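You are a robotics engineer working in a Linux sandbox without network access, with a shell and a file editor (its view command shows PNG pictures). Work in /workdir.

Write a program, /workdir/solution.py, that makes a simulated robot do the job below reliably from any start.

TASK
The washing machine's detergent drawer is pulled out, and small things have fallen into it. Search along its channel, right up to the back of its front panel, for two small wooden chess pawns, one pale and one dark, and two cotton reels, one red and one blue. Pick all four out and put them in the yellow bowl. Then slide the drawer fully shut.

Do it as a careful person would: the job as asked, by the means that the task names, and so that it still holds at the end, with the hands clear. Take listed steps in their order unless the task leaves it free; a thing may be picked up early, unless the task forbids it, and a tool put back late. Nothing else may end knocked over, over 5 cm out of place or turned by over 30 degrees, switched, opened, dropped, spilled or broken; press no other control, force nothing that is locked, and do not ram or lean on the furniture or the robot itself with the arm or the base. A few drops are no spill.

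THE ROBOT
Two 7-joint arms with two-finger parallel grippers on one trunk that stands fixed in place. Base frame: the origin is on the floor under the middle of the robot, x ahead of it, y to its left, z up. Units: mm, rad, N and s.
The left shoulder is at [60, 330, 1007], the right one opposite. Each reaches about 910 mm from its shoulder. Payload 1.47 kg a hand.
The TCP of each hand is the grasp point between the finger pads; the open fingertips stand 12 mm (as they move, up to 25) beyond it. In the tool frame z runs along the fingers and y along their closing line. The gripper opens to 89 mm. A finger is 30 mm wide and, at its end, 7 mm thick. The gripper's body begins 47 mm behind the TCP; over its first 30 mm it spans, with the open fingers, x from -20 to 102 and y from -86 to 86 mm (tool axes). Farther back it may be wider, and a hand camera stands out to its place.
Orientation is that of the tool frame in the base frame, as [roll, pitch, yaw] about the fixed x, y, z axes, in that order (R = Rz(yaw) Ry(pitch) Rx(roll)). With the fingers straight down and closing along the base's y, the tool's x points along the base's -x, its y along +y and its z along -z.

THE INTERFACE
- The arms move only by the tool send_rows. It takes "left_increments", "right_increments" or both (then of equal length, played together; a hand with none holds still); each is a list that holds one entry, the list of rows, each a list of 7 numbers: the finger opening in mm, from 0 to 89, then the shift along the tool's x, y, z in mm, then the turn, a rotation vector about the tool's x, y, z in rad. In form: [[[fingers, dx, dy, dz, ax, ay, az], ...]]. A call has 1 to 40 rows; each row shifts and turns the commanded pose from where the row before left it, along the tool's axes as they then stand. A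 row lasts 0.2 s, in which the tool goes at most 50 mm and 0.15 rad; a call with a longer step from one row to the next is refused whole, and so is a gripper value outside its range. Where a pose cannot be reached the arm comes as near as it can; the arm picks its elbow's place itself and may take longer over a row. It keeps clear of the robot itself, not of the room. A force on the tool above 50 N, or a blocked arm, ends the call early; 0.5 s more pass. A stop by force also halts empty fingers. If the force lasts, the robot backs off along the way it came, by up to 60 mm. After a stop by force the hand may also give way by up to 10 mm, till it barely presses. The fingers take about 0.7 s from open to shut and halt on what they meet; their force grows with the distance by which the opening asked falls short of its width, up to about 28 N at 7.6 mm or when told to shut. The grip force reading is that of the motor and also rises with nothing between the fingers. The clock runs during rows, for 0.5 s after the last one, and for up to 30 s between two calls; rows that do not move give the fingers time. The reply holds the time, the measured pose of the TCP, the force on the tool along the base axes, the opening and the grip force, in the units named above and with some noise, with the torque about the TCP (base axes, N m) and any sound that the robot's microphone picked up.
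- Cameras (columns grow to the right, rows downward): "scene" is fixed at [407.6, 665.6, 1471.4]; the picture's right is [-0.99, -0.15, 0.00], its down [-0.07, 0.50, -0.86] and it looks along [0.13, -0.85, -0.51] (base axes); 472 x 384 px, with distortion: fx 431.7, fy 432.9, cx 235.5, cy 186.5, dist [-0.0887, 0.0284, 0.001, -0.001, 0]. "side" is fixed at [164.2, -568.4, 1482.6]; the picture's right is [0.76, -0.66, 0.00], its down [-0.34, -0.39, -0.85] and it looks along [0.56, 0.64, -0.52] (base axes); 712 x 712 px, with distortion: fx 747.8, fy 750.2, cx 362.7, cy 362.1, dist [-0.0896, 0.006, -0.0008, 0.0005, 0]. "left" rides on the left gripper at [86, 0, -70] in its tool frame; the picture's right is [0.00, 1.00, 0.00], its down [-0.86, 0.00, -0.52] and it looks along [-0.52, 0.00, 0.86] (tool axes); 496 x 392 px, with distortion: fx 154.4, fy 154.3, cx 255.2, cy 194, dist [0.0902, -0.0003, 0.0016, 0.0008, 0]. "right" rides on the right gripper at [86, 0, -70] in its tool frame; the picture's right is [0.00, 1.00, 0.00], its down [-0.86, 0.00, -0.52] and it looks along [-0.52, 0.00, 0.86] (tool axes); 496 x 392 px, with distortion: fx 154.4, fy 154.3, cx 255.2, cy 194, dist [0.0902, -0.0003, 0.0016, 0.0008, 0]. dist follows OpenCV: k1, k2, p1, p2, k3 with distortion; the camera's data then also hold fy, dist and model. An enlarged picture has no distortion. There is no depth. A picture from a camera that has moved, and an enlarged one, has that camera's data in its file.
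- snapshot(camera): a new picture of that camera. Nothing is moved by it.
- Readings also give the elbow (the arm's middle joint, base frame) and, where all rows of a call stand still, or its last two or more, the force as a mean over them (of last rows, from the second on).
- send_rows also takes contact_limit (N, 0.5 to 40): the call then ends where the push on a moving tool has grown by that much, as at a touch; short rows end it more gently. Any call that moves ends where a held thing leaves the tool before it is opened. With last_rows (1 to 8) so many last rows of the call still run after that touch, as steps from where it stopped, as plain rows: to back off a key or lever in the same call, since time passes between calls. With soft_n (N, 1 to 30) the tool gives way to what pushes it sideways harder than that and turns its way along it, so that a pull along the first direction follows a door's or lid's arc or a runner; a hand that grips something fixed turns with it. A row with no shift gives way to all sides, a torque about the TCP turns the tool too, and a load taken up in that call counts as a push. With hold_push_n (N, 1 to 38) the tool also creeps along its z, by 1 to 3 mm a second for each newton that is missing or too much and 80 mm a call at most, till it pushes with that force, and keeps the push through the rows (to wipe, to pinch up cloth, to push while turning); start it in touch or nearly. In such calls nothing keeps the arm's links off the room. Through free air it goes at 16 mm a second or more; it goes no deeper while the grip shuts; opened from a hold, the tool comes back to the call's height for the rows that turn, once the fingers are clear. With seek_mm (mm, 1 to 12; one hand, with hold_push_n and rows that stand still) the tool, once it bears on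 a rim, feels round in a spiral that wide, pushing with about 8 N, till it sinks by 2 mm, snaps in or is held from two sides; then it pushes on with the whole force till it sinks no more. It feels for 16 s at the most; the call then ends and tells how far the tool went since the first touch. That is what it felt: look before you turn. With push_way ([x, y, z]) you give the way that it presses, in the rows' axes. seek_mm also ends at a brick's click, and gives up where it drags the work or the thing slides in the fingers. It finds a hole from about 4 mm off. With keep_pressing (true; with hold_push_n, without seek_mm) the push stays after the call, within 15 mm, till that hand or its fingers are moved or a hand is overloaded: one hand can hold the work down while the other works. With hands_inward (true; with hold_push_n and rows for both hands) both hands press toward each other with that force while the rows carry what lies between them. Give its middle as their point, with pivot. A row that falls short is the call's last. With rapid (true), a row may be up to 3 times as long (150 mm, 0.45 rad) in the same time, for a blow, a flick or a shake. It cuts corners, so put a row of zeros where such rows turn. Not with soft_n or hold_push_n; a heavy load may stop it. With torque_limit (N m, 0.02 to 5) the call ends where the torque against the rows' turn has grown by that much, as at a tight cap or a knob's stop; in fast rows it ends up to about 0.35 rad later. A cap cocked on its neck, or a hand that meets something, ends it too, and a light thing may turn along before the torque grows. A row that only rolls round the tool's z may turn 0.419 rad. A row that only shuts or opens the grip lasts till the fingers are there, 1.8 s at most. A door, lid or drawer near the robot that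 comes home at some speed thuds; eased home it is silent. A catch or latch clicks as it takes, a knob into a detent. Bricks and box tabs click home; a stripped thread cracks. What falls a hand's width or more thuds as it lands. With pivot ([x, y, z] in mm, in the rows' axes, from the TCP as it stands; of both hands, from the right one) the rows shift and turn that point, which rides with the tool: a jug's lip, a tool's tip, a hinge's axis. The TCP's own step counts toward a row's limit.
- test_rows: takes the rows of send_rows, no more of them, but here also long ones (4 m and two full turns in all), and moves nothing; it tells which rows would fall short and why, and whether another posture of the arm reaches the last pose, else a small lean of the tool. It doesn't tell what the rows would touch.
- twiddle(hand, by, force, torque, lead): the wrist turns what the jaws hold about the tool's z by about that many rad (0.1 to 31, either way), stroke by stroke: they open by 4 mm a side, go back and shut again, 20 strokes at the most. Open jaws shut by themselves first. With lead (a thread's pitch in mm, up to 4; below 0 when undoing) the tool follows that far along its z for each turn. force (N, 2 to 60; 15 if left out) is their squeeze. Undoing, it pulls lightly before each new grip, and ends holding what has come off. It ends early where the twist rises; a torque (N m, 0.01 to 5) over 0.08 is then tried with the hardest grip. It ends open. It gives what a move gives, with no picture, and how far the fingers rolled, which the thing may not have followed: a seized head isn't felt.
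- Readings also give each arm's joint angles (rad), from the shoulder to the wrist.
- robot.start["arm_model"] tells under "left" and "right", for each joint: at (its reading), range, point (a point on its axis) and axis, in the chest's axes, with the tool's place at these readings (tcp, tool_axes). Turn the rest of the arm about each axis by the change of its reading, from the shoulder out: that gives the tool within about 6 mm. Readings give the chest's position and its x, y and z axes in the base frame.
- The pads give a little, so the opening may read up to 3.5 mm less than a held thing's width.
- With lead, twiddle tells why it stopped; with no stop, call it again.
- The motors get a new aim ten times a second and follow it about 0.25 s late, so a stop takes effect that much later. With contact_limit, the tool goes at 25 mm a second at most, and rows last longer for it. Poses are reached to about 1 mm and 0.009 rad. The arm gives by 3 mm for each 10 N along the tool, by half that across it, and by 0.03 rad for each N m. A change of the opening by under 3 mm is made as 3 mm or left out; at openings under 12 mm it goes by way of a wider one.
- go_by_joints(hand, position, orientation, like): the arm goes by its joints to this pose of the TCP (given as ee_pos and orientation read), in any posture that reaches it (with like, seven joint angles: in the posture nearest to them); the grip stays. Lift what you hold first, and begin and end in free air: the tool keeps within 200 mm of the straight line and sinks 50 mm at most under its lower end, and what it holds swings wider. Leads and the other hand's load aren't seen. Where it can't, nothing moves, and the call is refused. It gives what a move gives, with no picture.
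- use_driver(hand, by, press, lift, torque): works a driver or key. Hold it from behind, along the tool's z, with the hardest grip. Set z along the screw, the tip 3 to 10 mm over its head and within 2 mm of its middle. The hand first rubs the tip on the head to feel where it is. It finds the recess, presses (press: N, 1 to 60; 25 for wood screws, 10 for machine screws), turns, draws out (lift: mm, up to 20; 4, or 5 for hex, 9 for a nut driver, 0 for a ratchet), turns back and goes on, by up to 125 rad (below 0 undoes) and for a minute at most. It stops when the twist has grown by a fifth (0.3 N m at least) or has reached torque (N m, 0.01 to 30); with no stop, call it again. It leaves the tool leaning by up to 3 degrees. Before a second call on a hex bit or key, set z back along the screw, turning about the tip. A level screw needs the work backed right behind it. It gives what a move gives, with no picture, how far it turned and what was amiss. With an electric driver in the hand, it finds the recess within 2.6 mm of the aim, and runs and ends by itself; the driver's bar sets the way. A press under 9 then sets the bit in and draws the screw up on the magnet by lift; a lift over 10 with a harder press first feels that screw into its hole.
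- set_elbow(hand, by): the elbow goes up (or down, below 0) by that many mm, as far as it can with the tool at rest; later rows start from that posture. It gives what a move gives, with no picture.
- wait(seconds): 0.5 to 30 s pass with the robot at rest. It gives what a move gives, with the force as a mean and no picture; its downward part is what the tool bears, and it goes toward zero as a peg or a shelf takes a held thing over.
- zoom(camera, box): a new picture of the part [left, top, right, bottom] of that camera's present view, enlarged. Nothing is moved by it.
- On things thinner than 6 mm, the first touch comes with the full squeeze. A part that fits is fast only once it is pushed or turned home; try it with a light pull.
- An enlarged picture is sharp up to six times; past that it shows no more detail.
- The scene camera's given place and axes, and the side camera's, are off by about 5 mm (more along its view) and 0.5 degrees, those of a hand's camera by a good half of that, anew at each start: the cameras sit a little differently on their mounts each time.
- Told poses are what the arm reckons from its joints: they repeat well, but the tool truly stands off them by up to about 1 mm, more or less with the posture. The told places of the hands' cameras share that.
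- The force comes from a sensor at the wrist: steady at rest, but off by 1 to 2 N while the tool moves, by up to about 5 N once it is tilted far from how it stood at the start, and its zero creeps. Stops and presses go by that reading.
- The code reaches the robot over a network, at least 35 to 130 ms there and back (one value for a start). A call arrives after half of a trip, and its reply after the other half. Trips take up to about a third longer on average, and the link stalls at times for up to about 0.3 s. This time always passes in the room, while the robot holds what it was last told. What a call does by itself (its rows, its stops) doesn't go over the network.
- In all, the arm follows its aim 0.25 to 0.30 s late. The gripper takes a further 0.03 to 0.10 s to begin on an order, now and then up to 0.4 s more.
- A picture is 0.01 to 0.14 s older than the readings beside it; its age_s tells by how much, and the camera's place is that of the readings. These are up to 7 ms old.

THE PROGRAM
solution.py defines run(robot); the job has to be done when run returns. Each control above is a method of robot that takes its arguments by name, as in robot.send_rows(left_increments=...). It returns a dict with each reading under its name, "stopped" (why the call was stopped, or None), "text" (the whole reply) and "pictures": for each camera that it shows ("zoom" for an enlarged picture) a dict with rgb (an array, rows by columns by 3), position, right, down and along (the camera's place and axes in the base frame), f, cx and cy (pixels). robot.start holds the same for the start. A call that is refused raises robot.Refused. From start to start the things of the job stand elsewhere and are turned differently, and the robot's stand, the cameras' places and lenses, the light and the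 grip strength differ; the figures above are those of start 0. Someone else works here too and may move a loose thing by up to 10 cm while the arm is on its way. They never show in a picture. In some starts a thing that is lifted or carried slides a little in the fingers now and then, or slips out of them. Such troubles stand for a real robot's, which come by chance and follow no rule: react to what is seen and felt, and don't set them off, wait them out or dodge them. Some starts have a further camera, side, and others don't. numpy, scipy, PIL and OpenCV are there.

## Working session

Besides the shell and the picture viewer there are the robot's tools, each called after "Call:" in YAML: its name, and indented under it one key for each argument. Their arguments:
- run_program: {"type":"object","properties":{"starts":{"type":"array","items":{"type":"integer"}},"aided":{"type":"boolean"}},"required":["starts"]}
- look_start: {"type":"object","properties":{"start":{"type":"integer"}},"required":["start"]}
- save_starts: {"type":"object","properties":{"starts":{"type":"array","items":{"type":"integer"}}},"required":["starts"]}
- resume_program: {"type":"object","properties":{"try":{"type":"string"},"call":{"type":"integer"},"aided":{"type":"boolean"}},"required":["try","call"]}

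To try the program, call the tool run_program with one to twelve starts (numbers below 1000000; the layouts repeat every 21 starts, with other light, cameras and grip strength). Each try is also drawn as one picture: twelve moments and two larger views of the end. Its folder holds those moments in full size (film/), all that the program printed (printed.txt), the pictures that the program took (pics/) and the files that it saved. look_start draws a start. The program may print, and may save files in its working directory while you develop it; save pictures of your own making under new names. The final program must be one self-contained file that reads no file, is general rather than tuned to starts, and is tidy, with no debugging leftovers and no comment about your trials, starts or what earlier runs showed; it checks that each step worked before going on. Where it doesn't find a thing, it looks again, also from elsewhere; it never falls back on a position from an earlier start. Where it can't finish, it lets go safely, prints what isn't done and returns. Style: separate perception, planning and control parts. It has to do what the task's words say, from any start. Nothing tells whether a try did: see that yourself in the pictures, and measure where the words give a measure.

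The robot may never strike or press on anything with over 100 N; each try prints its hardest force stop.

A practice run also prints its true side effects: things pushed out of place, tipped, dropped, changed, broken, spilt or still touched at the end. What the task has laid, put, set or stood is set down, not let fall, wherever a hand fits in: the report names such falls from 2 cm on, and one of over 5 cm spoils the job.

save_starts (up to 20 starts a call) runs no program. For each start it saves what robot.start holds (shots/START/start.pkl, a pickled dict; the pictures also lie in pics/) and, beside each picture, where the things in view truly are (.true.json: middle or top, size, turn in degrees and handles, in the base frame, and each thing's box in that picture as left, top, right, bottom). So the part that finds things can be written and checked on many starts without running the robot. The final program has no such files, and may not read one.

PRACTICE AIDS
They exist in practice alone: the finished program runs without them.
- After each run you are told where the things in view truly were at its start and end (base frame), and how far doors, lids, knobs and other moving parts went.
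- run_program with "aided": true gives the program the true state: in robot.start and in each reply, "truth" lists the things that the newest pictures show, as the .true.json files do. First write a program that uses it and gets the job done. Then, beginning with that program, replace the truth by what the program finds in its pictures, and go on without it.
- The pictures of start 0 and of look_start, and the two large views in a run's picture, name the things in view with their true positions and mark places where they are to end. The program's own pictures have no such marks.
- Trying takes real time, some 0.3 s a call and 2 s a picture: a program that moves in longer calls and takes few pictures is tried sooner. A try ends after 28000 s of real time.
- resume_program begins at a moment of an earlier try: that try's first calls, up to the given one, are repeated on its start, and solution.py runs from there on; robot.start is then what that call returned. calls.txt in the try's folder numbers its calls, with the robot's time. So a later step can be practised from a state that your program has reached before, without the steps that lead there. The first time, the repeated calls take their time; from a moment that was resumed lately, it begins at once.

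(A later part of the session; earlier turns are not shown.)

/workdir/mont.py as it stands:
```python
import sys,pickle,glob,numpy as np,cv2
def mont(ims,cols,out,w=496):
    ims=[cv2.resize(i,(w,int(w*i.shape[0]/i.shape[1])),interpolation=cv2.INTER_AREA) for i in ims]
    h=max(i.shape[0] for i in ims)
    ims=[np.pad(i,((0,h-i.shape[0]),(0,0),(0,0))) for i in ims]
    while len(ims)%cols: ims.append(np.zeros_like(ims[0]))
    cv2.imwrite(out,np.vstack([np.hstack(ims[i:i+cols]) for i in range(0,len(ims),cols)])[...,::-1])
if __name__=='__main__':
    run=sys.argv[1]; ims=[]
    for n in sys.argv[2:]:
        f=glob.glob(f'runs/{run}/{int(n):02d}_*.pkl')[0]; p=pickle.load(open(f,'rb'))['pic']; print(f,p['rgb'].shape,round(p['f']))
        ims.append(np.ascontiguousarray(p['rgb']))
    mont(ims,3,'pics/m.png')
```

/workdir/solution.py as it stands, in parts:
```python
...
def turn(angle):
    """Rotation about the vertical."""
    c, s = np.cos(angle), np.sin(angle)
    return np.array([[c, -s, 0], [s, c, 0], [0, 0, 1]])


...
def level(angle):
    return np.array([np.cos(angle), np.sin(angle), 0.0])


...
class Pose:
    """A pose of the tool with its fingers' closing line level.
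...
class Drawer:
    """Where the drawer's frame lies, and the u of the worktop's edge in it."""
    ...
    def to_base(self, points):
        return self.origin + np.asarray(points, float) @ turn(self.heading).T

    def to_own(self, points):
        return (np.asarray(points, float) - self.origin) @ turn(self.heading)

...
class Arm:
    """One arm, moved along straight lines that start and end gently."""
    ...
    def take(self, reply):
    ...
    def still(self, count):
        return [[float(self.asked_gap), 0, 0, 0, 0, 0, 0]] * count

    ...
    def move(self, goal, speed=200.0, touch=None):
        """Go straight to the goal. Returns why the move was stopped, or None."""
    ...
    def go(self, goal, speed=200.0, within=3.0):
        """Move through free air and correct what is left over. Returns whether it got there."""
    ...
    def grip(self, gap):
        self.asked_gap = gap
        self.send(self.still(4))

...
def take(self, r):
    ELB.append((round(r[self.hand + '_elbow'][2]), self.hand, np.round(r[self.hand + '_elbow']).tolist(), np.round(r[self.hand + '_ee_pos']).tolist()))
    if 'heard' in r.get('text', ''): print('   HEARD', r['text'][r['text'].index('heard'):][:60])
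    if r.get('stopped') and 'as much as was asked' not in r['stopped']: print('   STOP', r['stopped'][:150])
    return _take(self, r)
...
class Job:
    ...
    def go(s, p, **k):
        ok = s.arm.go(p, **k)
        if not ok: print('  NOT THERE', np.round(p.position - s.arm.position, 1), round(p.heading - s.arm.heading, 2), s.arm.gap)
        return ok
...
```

View /workdir/pics/m.png

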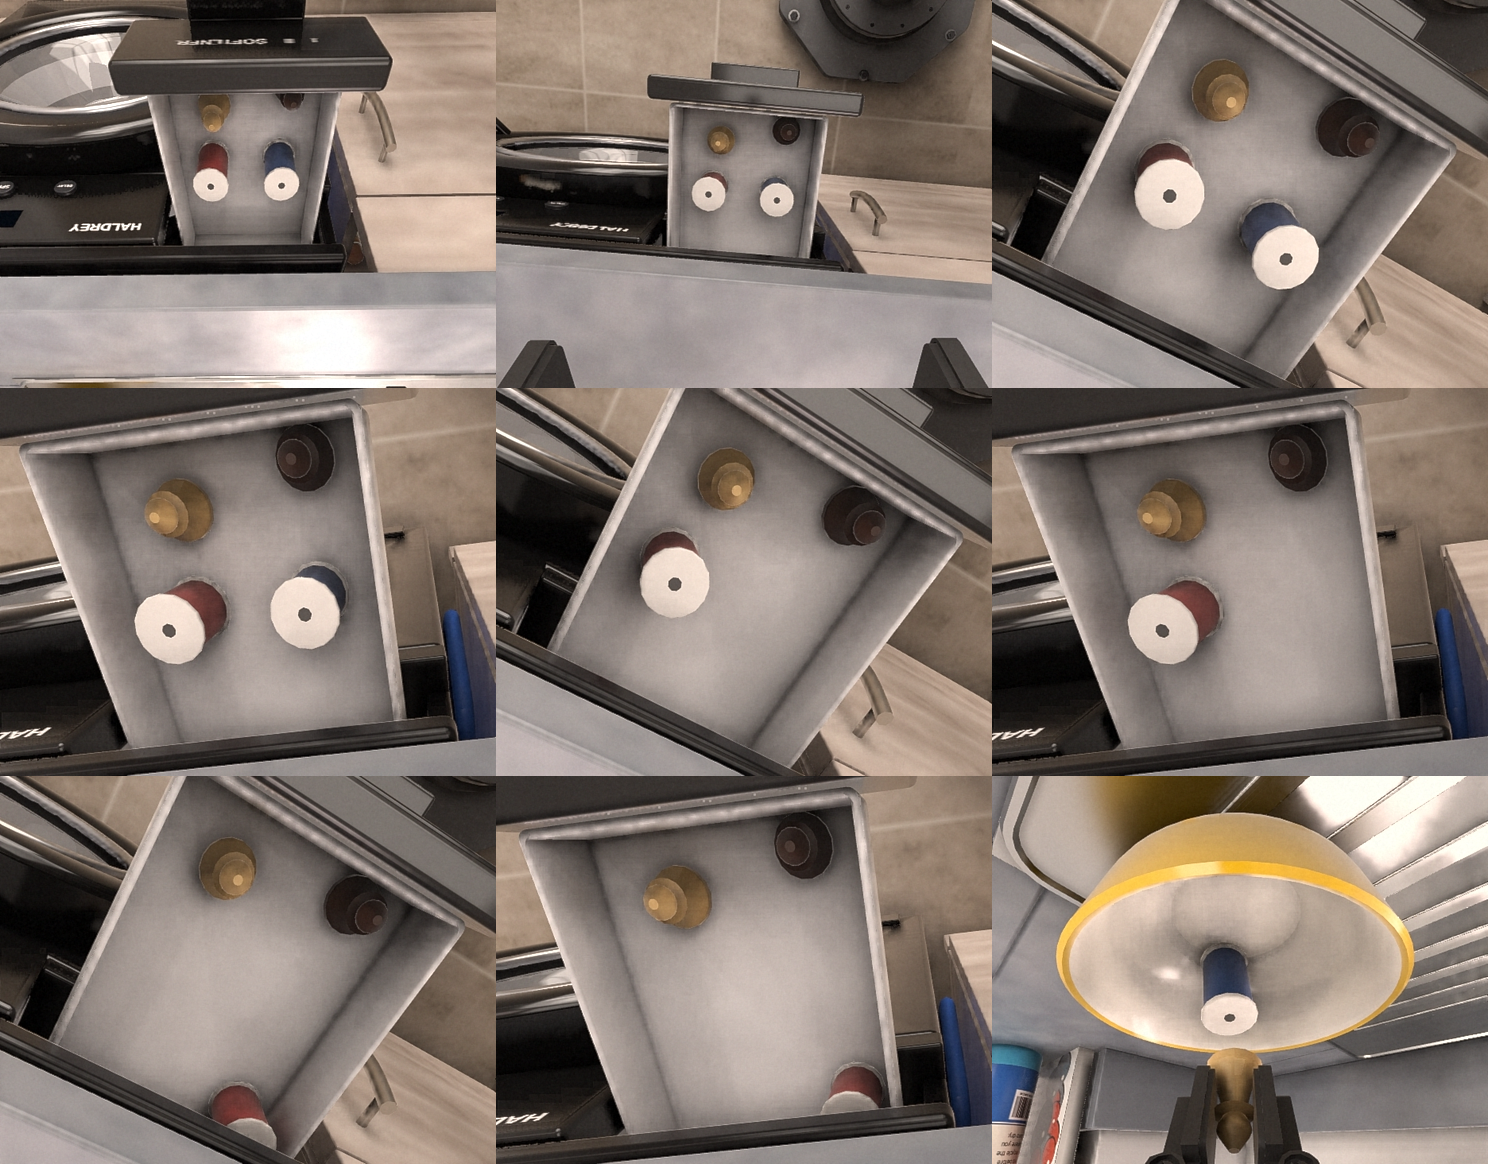

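```bash
cd /workdir && tail -5 runs/011_start10/calls.txt; cat > src/t_tap.py <<'E'
import pickle
def run(robot):
    st = dict(robot.start)
    st.setdefault('chest position', [0, 0, 1007]); st.setdefault('arm_model', {'left': {'point': [[60, 330, 0]]}})
    robot.start = st
    a = Arm(robot, 'left')
    hd = np.radians(41.5)
    def truth():
        T = robot.snapshot(camera='left')['truth']
        return T
    T = truth()
    dr = [t for t in T if t['name'] == 'detergent drawer'][0]
    hd = np.radians(42)
    d = Drawer(np.array([432, 29, 0]) + turn(hd) @ [-31, -2.3, 0], hd, 112.5)
    def show():
        T = truth()
        now = [t['now'] for t in T if t['name'] == 'detergent drawer']
        print('   now', now, [(np.round(d.to_own(t['centre']) - [130 - now[0], 0, 0]).tolist(), t['tilt']) for t in T if t['name'] == 'cotton reel' and t['centre'][2] < 900] if now else '')
    def P(u, z, p=0.5): return Pose(d.to_base([u, 0, z]), hd, p)
    a.grip(0)
    for steps, rapid in (([20, 40, 50, 14, 4], False), ([20, 45, 50, 20, 8, 2], False), ([25, 60, 65, 20, 5], True), ([30, 80, 60, 15, 5], True)):
        push = 45
        u0 = -41 + push - sum(steps)
        print(steps, u0, a.go(P(u0, 1000)), a.go(P(u0, 820)))
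        way = level(hd) @ a.axes
        rows = [[0, *(way * s).tolist(), 0, 0, 0] for s in steps] + a.still(2)
        r = robot.send_rows(left_increments=[rows], **({'rapid': True} if rapid else {}))
        a.take(r); print('  ', r['stopped'], a.force, np.round(d.to_own(a.position), 1), r['text'][r['text'].find('heard'):][:40] if 'heard' in r['text'] else '')
        a.go(P(-30, 900)); a.go(P(push + 24, 900, 0.2))
        show()
        print('   down', a.move(P(push + 24, 839, 0.2), speed=25, touch=5))
        print('   pull', a.move(P(10, 839, 0.2), speed=25, touch=12), a.force, np.round(d.to_own(a.position), 1))
        a.go(P(30, 845, 0.2)); a.go(P(30, 1000, 0.2)); show()
E
cat src/{a_head,b_shapes,d_plan,e_control,t_tap}.py > solution.py
```

```text
112 176.0 s send_rows
113 177.2 s send_rows
114 177.3 s zoom
115 179.9 s send_rows
116 179.9 s zoom
```

Call:
resume_program:
  try: "011_start10"
  call: 115
  aided: true

```text
start 10: the program ran to its end; ended at 272 s after 50 calls; force stops 0; side effects: chess pawn was let fall 5 cm into its place; picture: runs/012_start10/film.png
truly, at the start (base frame, mm): chess pawn middle [451.0, 9.0, 780.0], turned -48.0 degrees; cereal bowl middle [789.0, 73.0, 940.0], turned -166.0 degrees; chess pawn middle [401.0, 45.0, 780.0], turned 94.0 degrees; cotton reel middle [487.0, 34.0, 784.0], turned -48.0 degrees; cotton reel middle [447.0, 79.0, 784.0], turned -48.0 degrees; detergent drawer middle [432.0, 29.0, 780.0], slid to 130.0 (shut 0.0, open 130.0)
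truly, at the end (base frame, mm): chess pawn middle [772.0, 87.0, 927.0], turned 171.0 degrees; cereal bowl middle [790.0, 73.0, 940.0], turned -166.0 degrees; chess pawn middle [756.0, 62.0, 933.0], turned 81.0 degrees; cotton reel middle [456.0, 103.0, 784.0], turned -47.0 degrees; cotton reel middle [814.0, 67.0, 944.0], turned -131.0 degrees; detergent drawer middle [432.0, 29.0, 780.0], slid to 130.0 (shut 0.0, open 130.0); washing machine delay button middle [618.0, -60.0, 752.0], slid to -0.0 (shut 0.0, open 2.0); washing machine speed button middle [661.0, -109.0, 752.0], slid to -0.0 (shut 0.0, open 2.0); washing machine start button middle [704.0, -157.0, 752.0], slid to -0.0 (shut 0.0, open 2.0)
truly, parts that move: detergent drawer slides from 0 (shut) to 130 (open) mm: 130 at the start, 84.1 to 130 on the way, 130 at the end; washing machine delay button slides from 0 (shut) to 2 (open) mm: -0 at the start, -0 to -0 on the way, -0 at the end; washing machine speed button slides from 0 (shut) to 2 (open) mm: -0 at the start, -0 to -0 on the way, -0 at the end; washer door turns from 0 (shut) to 125 (open) degrees: 0 at the start, 0 to 0 on the way, 0 at the end; washing machine programme dial turns from 0 (shut) to 315 (open) degrees: 0 at the start, 0 to 0 on the way, 0 at the end; washing machine start button slides from 0 (shut) to 2 (open) mm: -0 at the start, -0 to -0 on the way, -0 at the end
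[20, 40, 50, 14, 4] -124 True True
   None [-1.5 -3.1 -0.6] [3.500e+00 6.000e-01 8.202e+02] 
   now [84.6] [([124.0, 41.0, 784.0], 0)]
   down None
   pull None [ 3.8  3.3 -0.1] [1.390e+01 7.000e-01 8.395e+02]
   now [130.0] [([124.0, 41.0, 784.0], 0)]
[20, 45, 50, 20, 8, 2] -141 True True
   None [-1.5 -2.9 -0.6] [  2.4   0.  819.8] 
   now [85.9] [([118.0, 40.0, 784.0], 0)]
   down None
   pull None [ 4.3  4.4 -0.3] [ 14.3   0.9 839.5]
   now [130.0] [([117.0, 42.0, 784.0], 0)]
[25, 60, 65, 20, 5] -171 True True
   None [-1.6 -2.9 -0.5] [ 2.600e+00 -7.000e-01  8.203e+02] 
   now [85.7] [([108.0, 41.0, 784.0], 0)]
   down None
   pull None [5.8 4.7 1.4] [1.420e+01 5.000e-01 8.391e+02]
   now [130.0] [([108.0, 42.0, 784.0], 0)]
[30, 80, 60, 15, 5] -186 True True
   None [-1.5 -3.1 -0.5] [4.300e+00 5.000e-01 8.209e+02] 
   now [84.1] [([99.0, 41.0, 784.0], 0)]
   down None
   pull None [ 5.2  4.9 -0.3] [1.420e+01 5.000e-01 8.392e+02]
   now [130.0] [([98.0, 41.0, 784.0], 0)]
```

```bash
cd /workdir && ls src runs && cat > data.py <<'E'
# development: load saved pictures
import pickle,glob,numpy as np,cv2,os
def build(*parts):
    src=''.join(open(f'/workdir/src/{p}.py').read() for p in parts); import types,sys
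    m=types.ModuleType('S'); sys.modules['S']=m; exec(compile(src,'S','exec'),m.__dict__); open('/tmp/S.py','w').write(src); return m
RUNS=['010_start0','010_start3','011_start1','011_start8','011_start10','011_start14','011_start15','011_start18']
def load(run,*tags):
    out=[]
    for f in sorted(glob.glob(f'/workdir/runs/{run}/*.pkl')):
        tag=os.path.basename(f)[:-4]
        if not tags or tag.split('_')[1] in tags:
            d=pickle.load(open(f,'rb')); d['tag']=tag; out.append(d)
    return out
def things(d,name): return [t for t in d['truth'] if name in t['name']]
E
cat > refcal.py <<'E'
from data import *
from scipy.optimize import least_squares
from scipy.spatial.transform import Rotation as R
def cam(p,c):
    A=np.column_stack([p['right'],p['down'],p['along']]); return p['position']+A@c[:3], A@R.from_rotvec(c[3:6]/300).as_matrix()
def proj(p,c,X):
    o,A=cam(p,c); q=(X-o)@A; return q[...,:2]/q[...,2:]*p['f']+[p['cx'],p['cy']]
def disc(p,X):
    # centre of the white disc near X, found in the plane z=808
    g=np.arange(-32,32.01,.25); xx,yy=np.meshgrid(g,g); P=np.dstack([X[0]+xx,X[1]+yy,0*xx+808]); uv=proj(p,np.zeros(6),P).astype('f4')
    im=cv2.remap(np.ascontiguousarray(p['rgb']).min(2).astype('f4'),uv[...,0],uv[...,1],cv2.INTER_LINEAR)
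    t=np.arange(-17,17.01,.25); r=np.hypot(*np.meshgrid(t,t)); T=((r<15)&(r>3)).astype('f4')
    s=cv2.matchTemplate(im,T,cv2.TM_CCOEFF_NORMED); _,v,_,l=cv2.minMaxLoc(s); c=np.array(l)+len(t)//2
    cx,cy=g[c[0]],g[c[1]]
    for _ in range(3):
        r=np.hypot(xx-cx,yy-cy); w=np.clip(np.median(im[(r>7)&(r<11)])-im,0,None)*(r<5.5); cx,cy=(w*xx).sum()/w.sum(),(w*yy).sum()/w.sum()
    return proj(p,np.zeros(6),np.array([X[0]+cx,X[1]+cy,808])),v
out={}
for run in RUNS:
    D=load(run)[:6]; reels=np.array([t['centre'] for t in things(D[0],'reel')]); reels[:,2]=808
    obs=[(d['pic'],k,*disc(d['pic'],X)) for d in D for k,X in enumerate(reels)]
    obs=[o for o in obs if o[3]>.6]
    def res(x):
        X=reels+np.c_[x[6:10].reshape(2,2),[0,0]]
        return np.r_[np.concatenate([(proj(p,x,X[k])-uv)*np.linalg.norm(X[k]-p['position'])/p['f']/.15 for p,k,uv,_ in obs]),x[:3]/3,x[3:6]/1.6]
    s=least_squares(res,np.zeros(10)); C=np.sqrt(np.diag(np.linalg.inv(s.jac.T@s.jac)))
    print(run,D[0]['hand'],len(obs),'rms %.2f'%(np.sqrt(np.mean(s.fun[:-6]**2))*.15),np.round(s.x,1),np.round(C,1))
    out[run]=s.x
pickle.dump(out,open('refcal.pkl','wb'))
E
python refcal.py
```

```text
runs:
003_start0
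004_start0
005_start0
006_start0
007_start4
008_start18
009_start18
010_start0
010_start3
011_start1
011_start10
011_start14
011_start15
011_start18
011_start8
012_start10

src:
a_head.py
b_shapes.py
d_plan.py
e_control.py
t_job.py
t_tap.py
010_start0 left 12 rms 0.10 [-2.9 -1.6 -3.8  1.8  2.1  0.6  0.2 -0.5 -0.3 -0.8] [0.5 0.4 0.3 0.4 0.4 0.4 0.1 0.1 0.1 0.1]
010_start3 left 12 rms 0.19 [ 1.3 -2.4 -1.7  0.4 -1.  -0.8  0.6 -0.5  0.6  0. ] [0.5 0.4 0.3 0.4 0.4 0.4 0.1 0.1 0.1 0.1]
011_start1 left 12 rms 0.10 [-0.6 -2.1 -1.8 -2.7  0.1 -1.   0.7  0.6  0.6  0.6] [0.4 0.4 0.3 0.4 0.4 0.4 0.1 0.1 0.1 0.1]
011_start8 left 12 rms 0.15 [ 4.2  3.3 -2.9  1.  -1.9  0.  -0.8  1.4 -0.9  1.4] [0.5 0.4 0.3 0.4 0.4 0.4 0.1 0.1 0.1 0.1]
011_start10 left 12 rms 0.14 [ 1.7 -1.6  2.8 -2.2 -1.6  3.3 -0.7  0.1 -0.5  0.1] [0.4 0.4 0.3 0.4 0.4 0.4 0.1 0.1 0.1 0.1]
011_start14 right 12 rms 0.15 [-2.1 -1.  -3.1  0.7  0.9 -0.6  0.3 -0.8  0.5 -0.9] [0.5 0.4 0.3 0.4 0.4 0.4 0.1 0.1 0.1 0.1]
011_start15 left 12 rms 0.14 [ 0.3 -2.   4.2 -0.6 -0.7  1.3  0.4 -0.1  0.2  0.1] [0.4 0.4 0.3 0.4 0.4 0.4 0.1 0.1 0.1 0.1]
011_start18 right 12 rms 0.12 [-4.6 -3.6 -5.2  0.1  1.4  1.5  0.7 -0.8 -0.6 -0.1] [0.4 0.4 0.3 0.4 0.4 0.3 0.1 0.1 0.1 0.1]
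```

```bash
cd /workdir && cat > lines.py <<'E'
from data import *
from scipy.spatial.transform import Rotation as R
exec(open('refcal.py').read().split('def disc')[0])
cal=pickle.load(open('refcal.pkl','rb'))
from mont import mont
ims=[]
for run in ['010_start0','011_start10','011_start14']:
    D=load(run)[:6]; x=cal[run]; reels=np.array([t['centre'] for t in things(D[0],'reel')]); reels[:,:2]+=x[6:].reshape(2,2); reels[:,2]=0
    reels=reels[np.argsort(reels[:,1])]; ev=(reels[1]-reels[0]); print(np.linalg.norm(ev)); ev/=np.linalg.norm(ev); eu=np.array([ev[1],-ev[0],0]); o=reels.mean(0)-75.4*eu
    for d in D[:4] if run=='010_start0' else [D[0],D[1],D[2],D[5]]:
        p=d['pic']; uu,vv=np.meshgrid(np.arange(-40,130,.5),np.arange(-95,95,.5),indexing='ij')
        P=o+uu[...,None]*eu+vv[...,None]*ev+[0,0,811]; uv=proj(p,x,P).astype('f4')
        im=cv2.remap(np.ascontiguousarray(p['rgb']),uv[...,0],uv[...,1],cv2.INTER_LINEAR)
        g=im.mean(2); 
        pv=np.median(g[120:250],0); pu=np.median(g[:,100:280],1)
        if run!='011_start10':
          print(d['tag'],np.round((cam(p,x)[0]-o)@np.c_[eu,ev]),'\n  -v',pv[52:73].astype(int),'\n  +v',pv[308:329].astype(int),'\n   u',pu[74:95].astype(int))
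        for v in(-64,64): im[::6,int((v+95)*2)]=(255,0,0)
        im[83,::6]=(255,0,0)
        ims.append(im)
mont(ims,4,'pics/m.png',380)
E
python lines.py
```

```text
60.048001260694676
00_cal [-94.  -1.] 
  -v [  9   8   7   7   6   5  16  47 103 164 196 195 183 169 152 140 135 133
 130 125 121] 
  +v [105 109 114 118 122 127 140 161 180 193 201 180 128  73  45  44  45  44
  45  46  48] 
   u [ 49  50  50  51  51  51  51  49  49  49  50  51  50  51  64 102 120  86
  75  92  91]
01_cal [-3.  0.] 
  -v [ 48  46  45  47  47  42  52  72 128 174 194 201 196 187 170 157 145 136
 130 128 125] 
  +v [102 107 112 118 129 143 157 170 184 197 200 189 166 134 124 125 127 127
 127 128 129] 
   u [ 71  58  61  86 111 105  74  60  75  84  72  61  70  88 118 145 140 105
  72  61  60]
02_cal [  52. -133.] 
  -v [148 149 150 151 155 161 166 170 175 186 196 202 203 174 126  87  78  78
  80  80  79] 
  +v [129 130 131 133 136 145 159 176 190 189 181 167 153 143 139 140 141 140
 139 138 137] 
   u [ 55  44  44  58  70  76  76  78  81  83  84  83  89 110 132 149 153 151
 142 135 132]
03_cal [-3. 91.] 
  -v [ 71  70  68  68  66  62  64  69  93 150 194 214 211 195 176 161 153 150
 148 146 144] 
  +v [ 93  92  92  90  87  96 132 175 200 202 200 194 187 179 173 170 170 175
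 184 192 172] 
   u [ 54  54  54  54  53  50  47  55  76  70  52  65  90 103 123 156 154 101
  62  58  60]
60.05908803476093
59.95916155233617
00_cal [-93.  -0.] 
  -v [  7   7   6   5   6   5  11  40 102 178 215 211 198 184 167 157 154 152
 150 145 141] 
  +v [115 121 127 131 136 150 175 198 211 219 197 134  70  43  44  49  48  48
  47  51  54] 
   u [ 53  53  54  54  54  54  54  54  53  53  54  55  54  52  59 110 134 100
  73  95 123]
01_cal [-2. -0.] 
  -v [ 37  38  38  36  35  36  33  55 114 181 216 223 211 202 188 172 161 153
 150 148 145] 
  +v [107 113 119 128 142 163 180 192 203 208 210 192 156 132 130 133 133 134
 134 134 135] 
   u [ 87  68  58  83 123 128  85  58  77  95  73  54  57  81 117 162 170 133
  89  75  83]
02_cal [ 49. 133.] 
  -v [134 134 135 136 135 132 131 131 144 165 191 206 207 192 175 161 155 154
 154 154 152] 
  +v [ 79  81  80  80  77  75 114 173 212 218 213 206 194 186 180 175 169 163
 161 160 159] 
   u [ 44  41  46  63  83  93  91  90  91  93  88  74  67  91 127 163 173 173
 167 164 162]
05_tray [ 19. -81.] 
  -v [ 48  49  45 106 183 177 172 183 200 212 225 233 236 232 197 123 122 122
 119 118 120] 
  +v [137 141 145 151 154 159 178 201 218 227 230 206 152 158 156 157 157 158
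 156 153 155] 
   u [ 65  92 166 155  84  55  47  87 136 134 133 123  78  97 130 159 187 197
 183 165 137]
```

View /workdir/pics/m.png

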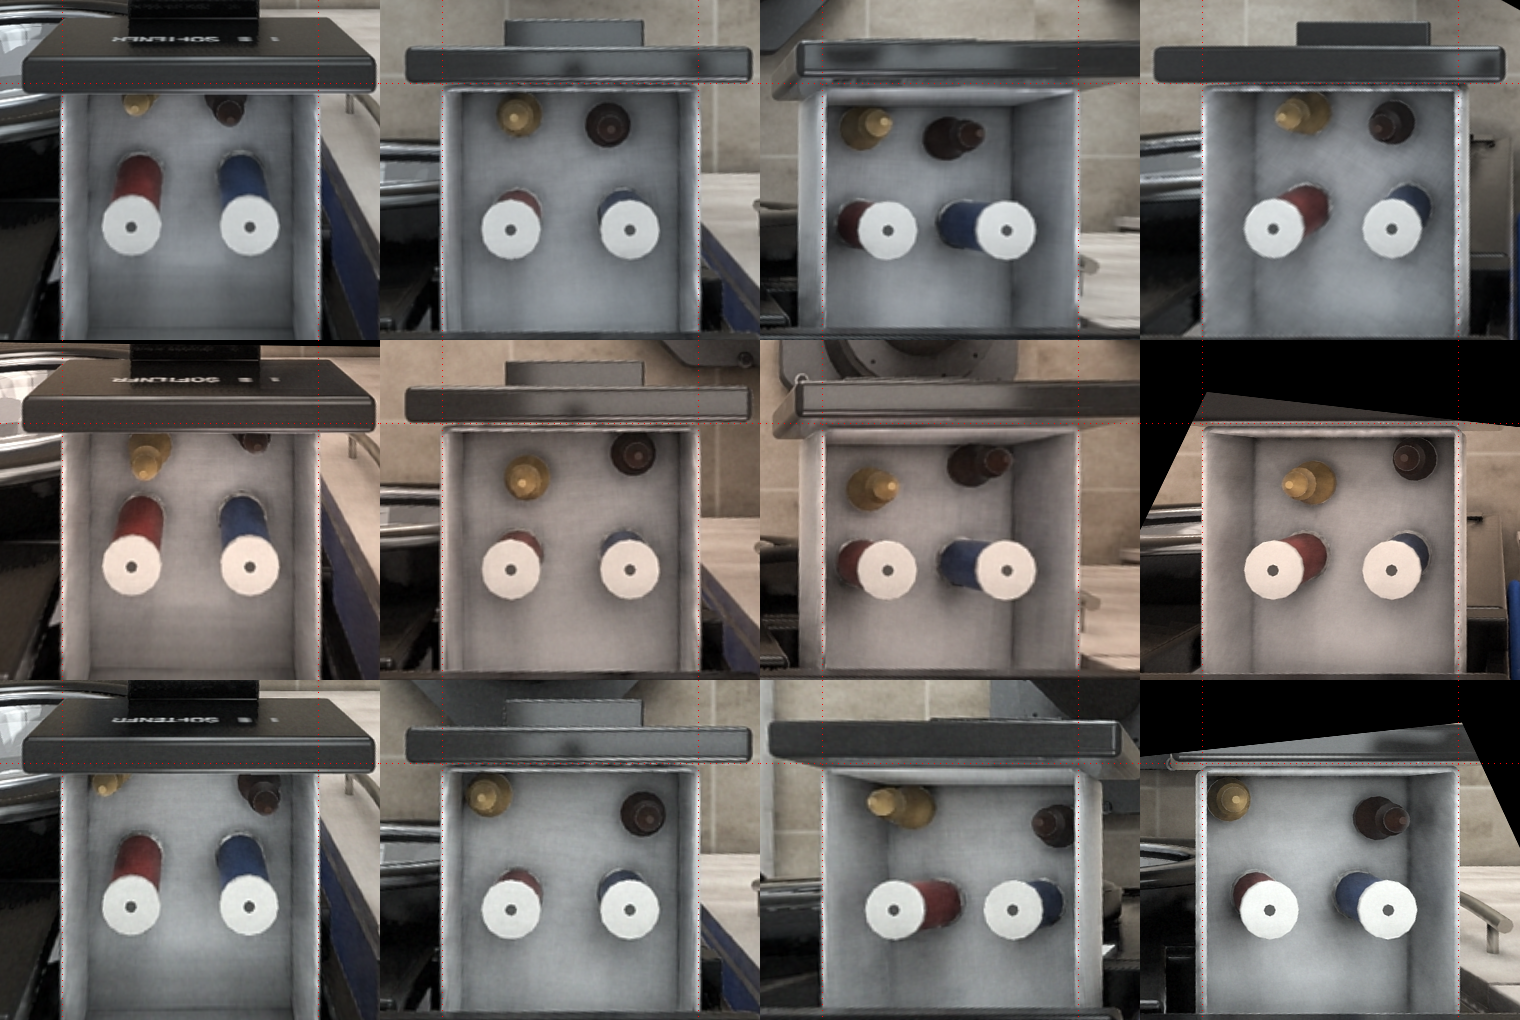

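```bash
cd /workdir && cat > lines.py <<'E'
from data import *
from scipy.spatial.transform import Rotation as R
exec(open('refcal.py').read().split('def disc')[0])
cal=pickle.load(open('refcal.pkl','rb'))
from mont import mont
ims=[]
for run in ['011_start15']:
    D=load(run)[:6]; x=cal[run]; reels=np.array([t['centre'] for t in things(D[0],'reel')]); reels[:,:2]+=x[6:].reshape(2,2); reels[:,2]=0
    reels=reels[np.argsort(reels[:,1])]; ev=(reels[1]-reels[0]); ev/=np.linalg.norm(ev); eu=np.array([ev[1],-ev[0],0]); o=reels.mean(0)-75.4*eu
    print((np.array(things(D[0],'drawer')[0]['centre'])-o)@np.c_[eu,ev],(np.array(things(D[0],'drawer')[0]['handles'][0])-o)@np.c_[eu,ev])
    for d in D:
        p=d['pic']; uu,vv=np.meshgrid(np.arange(-40,30,.125),np.arange(-95,-35,.125),indexing='ij')
        P=o+uu[...,None]*eu+vv[...,None]*ev+[0,0,811]; uv=proj(p,x,P).astype('f4')
        im=cv2.remap(np.ascontiguousarray(p['rgb']),uv[...,0],uv[...,1],cv2.INTER_CUBIC)
        im=(255*(im/255.)**.7).astype('u1')
        print(d['tag'],np.round((cam(p,x)[0]-o)@np.c_[eu,ev,[0,0,1]]))
        for u in range(-40,30,5): im[(u+40)*8,:(30 if u%10 else 60)]=(255,0,0) if u else (0,255,0)
        ims.append(im)
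mont(ims,3,'pics/m.png',480)
E
python lines.py
```

```text
[30.12043187  2.20220334] [-28.87895555   2.47106025]
00_cal [ -89.    0. 1056.]
01_cal [-2.000e+00  1.000e+00  1.177e+03]
02_cal [  49. -130. 1081.]
03_cal [  -0.   91. 1081.]
04_tray [  19.  -79. 1081.]
05_tray [  18.   81. 1081.]
```

View /workdir/pics/m.png

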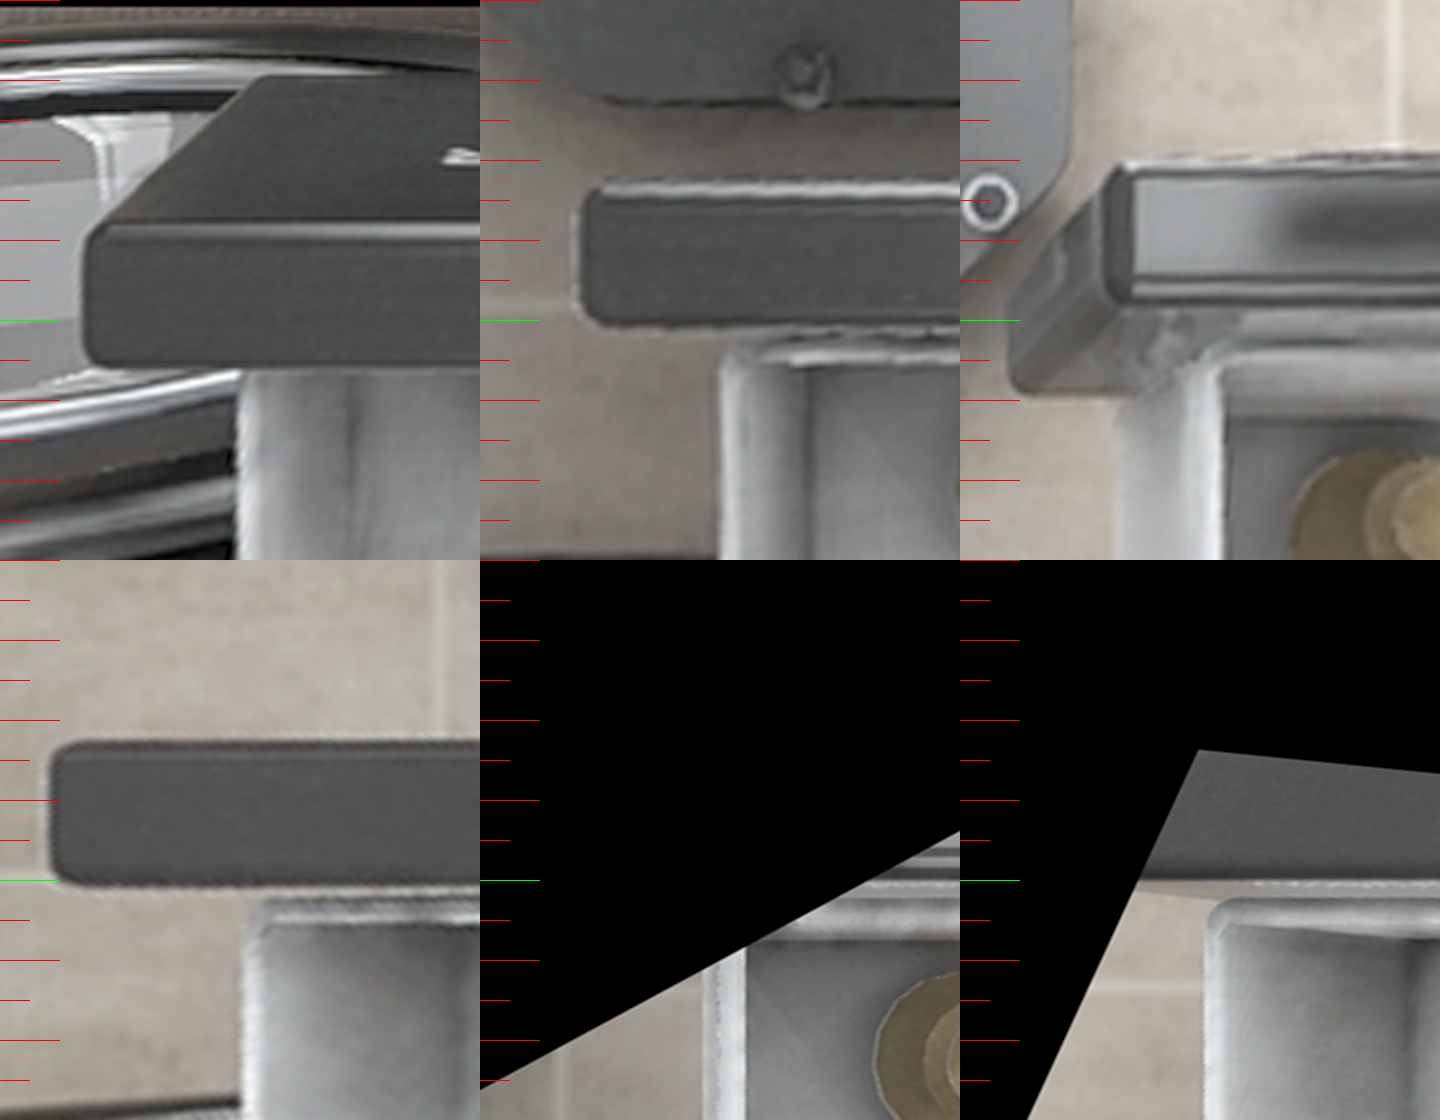

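```bash
cd /workdir && cat > lines.py <<'E'
from data import *
from scipy.spatial.transform import Rotation as R
exec(open('refcal.py').read().split('def disc')[0])
cal=pickle.load(open('refcal.pkl','rb'))
from mont import mont
ims=[]
for run in ['011_start15','010_start0','011_start10']:
    D=load(run)[:6]; x=cal[run]; reels=np.array([t['centre'] for t in things(D[0],'reel')]); reels[:,:2]+=x[6:].reshape(2,2); reels[:,2]=0
    reels=reels[np.argsort(reels[:,1])]; ev=(reels[1]-reels[0]); ev/=np.linalg.norm(ev); eu=np.array([ev[1],-ev[0],0]); o=reels.mean(0)-75*eu
    for d in D[:4]:
        p=d['pic']; uu,vv=np.meshgrid(np.arange(85,160,.25),np.arange(-110,110,.5),indexing='ij')
        P=o+uu[...,None]*eu+vv[...,None]*ev+[0,0,870]; uv=proj(p,x,P).astype('f4')
        im=cv2.remap(np.ascontiguousarray(p['rgb']),uv[...,0],uv[...,1],cv2.INTER_CUBIC)
        g=np.median(im.mean(2),1); dg=np.gradient(cv2.GaussianBlur(g,(0,0),2).ravel()); pk=[(85+i/4,round(dg[i],1)) for i in range(1,len(dg)-1) if abs(dg[i])>1.2 and abs(dg[i])>=max(abs(dg[i-1]),abs(dg[i+1]))]
        print(d['tag'],np.round((cam(p,x)[0]-o)@np.c_[eu,ev,[0,0,1]]).tolist(),[(a,float(b)) for a,b in pk])
        for u in range(90,160,10): im[(u-85)*4,:20]=(255,0,0) if u!=110 else (0,255,0)
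        ims.append(im)
mont(ims,4,'pics/m.png',380)
E
python lines.py
```

```text
00_cal [-89.0, 0.0, 1056.0] [(93.5, 4.8), (95.75, -3.6), (97.75, 2.0), (99.25, -3.7), (101.0, 1.9), (103.0, -3.5), (116.0, 15.5), (118.5, -2.3)]
01_cal [-2.0, 1.0, 1177.0] [(92.75, 1.5), (94.0, -2.2), (104.75, -8.7), (107.75, -2.7), (109.0, 5.3), (110.75, -6.3), (113.75, 17.4), (115.25, -1.2), (128.25, 4.7), (130.0, -2.6)]
02_cal [48.0, -130.0, 1081.0] [(101.75, -2.6), (103.0, 1.6), (107.25, -11.0), (110.0, -6.0), (111.75, -3.0), (113.25, 22.7), (126.5, 2.4)]
03_cal [-1.0, 91.0, 1081.0] [(86.0, 11.9), (90.0, -10.7), (93.5, -4.5), (99.0, 4.6), (100.5, -7.4), (104.5, -2.0), (108.0, -1.4), (110.25, -1.9), (111.75, -1.5), (114.0, 24.1), (115.75, -2.1), (136.75, 2.7), (138.75, -1.4), (141.5, 1.4)]
00_cal [-94.0, -1.0, 1061.0] [(93.25, 5.6), (95.5, -4.7), (98.75, -1.6), (100.5, 2.4), (103.5, -3.4), (115.5, 15.7)]
01_cal [-3.0, 0.0, 1183.0] [(94.5, -1.5), (105.0, -7.8), (107.75, -1.9), (109.25, 7.0), (110.75, -8.3), (113.5, 17.8), (115.5, -1.3), (128.0, 4.8), (129.75, -2.2), (131.75, 1.9)]
02_cal [52.0, -133.0, 1088.0] [(104.0, -1.4), (108.0, -9.1), (110.25, -4.9), (111.5, 1.2), (113.25, 19.0), (125.5, 2.4), (128.0, 1.6)]
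03_cal [-4.0, 91.0, 1088.0] [(85.75, 8.7), (89.75, -7.6), (91.5, 1.6), (93.25, -4.7), (96.25, 1.8), (98.75, 2.1), (100.25, -7.1), (104.25, -1.6), (107.75, -1.6), (110.0, -1.8), (111.25, -1.5), (113.75, 22.0), (115.5, -2.1), (136.0, 2.5), (140.5, 3.7)]
00_cal [-89.0, 3.0, 1057.0] [(93.5, 4.9), (95.5, -4.8), (99.0, -2.4), (100.75, 1.2), (102.5, -2.4), (115.5, 16.7), (118.0, -1.9)]
01_cal [-1.0, 3.0, 1177.0] [(93.0, 1.7), (94.75, -2.8), (105.0, -9.4), (107.75, -2.6), (109.0, 5.6), (110.75, -7.4), (113.25, 17.6), (115.0, -1.5), (127.5, 4.7), (129.0, -2.0)]
02_cal [47.0, -130.0, 1082.0] [(101.25, -2.5), (102.5, 1.5), (107.0, -11.6), (109.75, -4.7), (110.75, 1.5), (111.75, -4.2), (113.25, 20.2), (127.0, 2.0), (129.0, 1.2)]
03_cal [1.0, 93.0, 1081.0] [(86.5, 9.4), (90.5, -7.7), (92.0, 1.8), (93.75, -5.4), (97.0, 3.6), (99.0, 2.1), (100.5, -7.8), (104.5, -2.0), (107.75, -1.3), (110.0, -2.0), (111.25, -1.7), (113.5, 21.8), (115.25, -2.1), (135.25, 2.3), (139.75, 2.5)]
```

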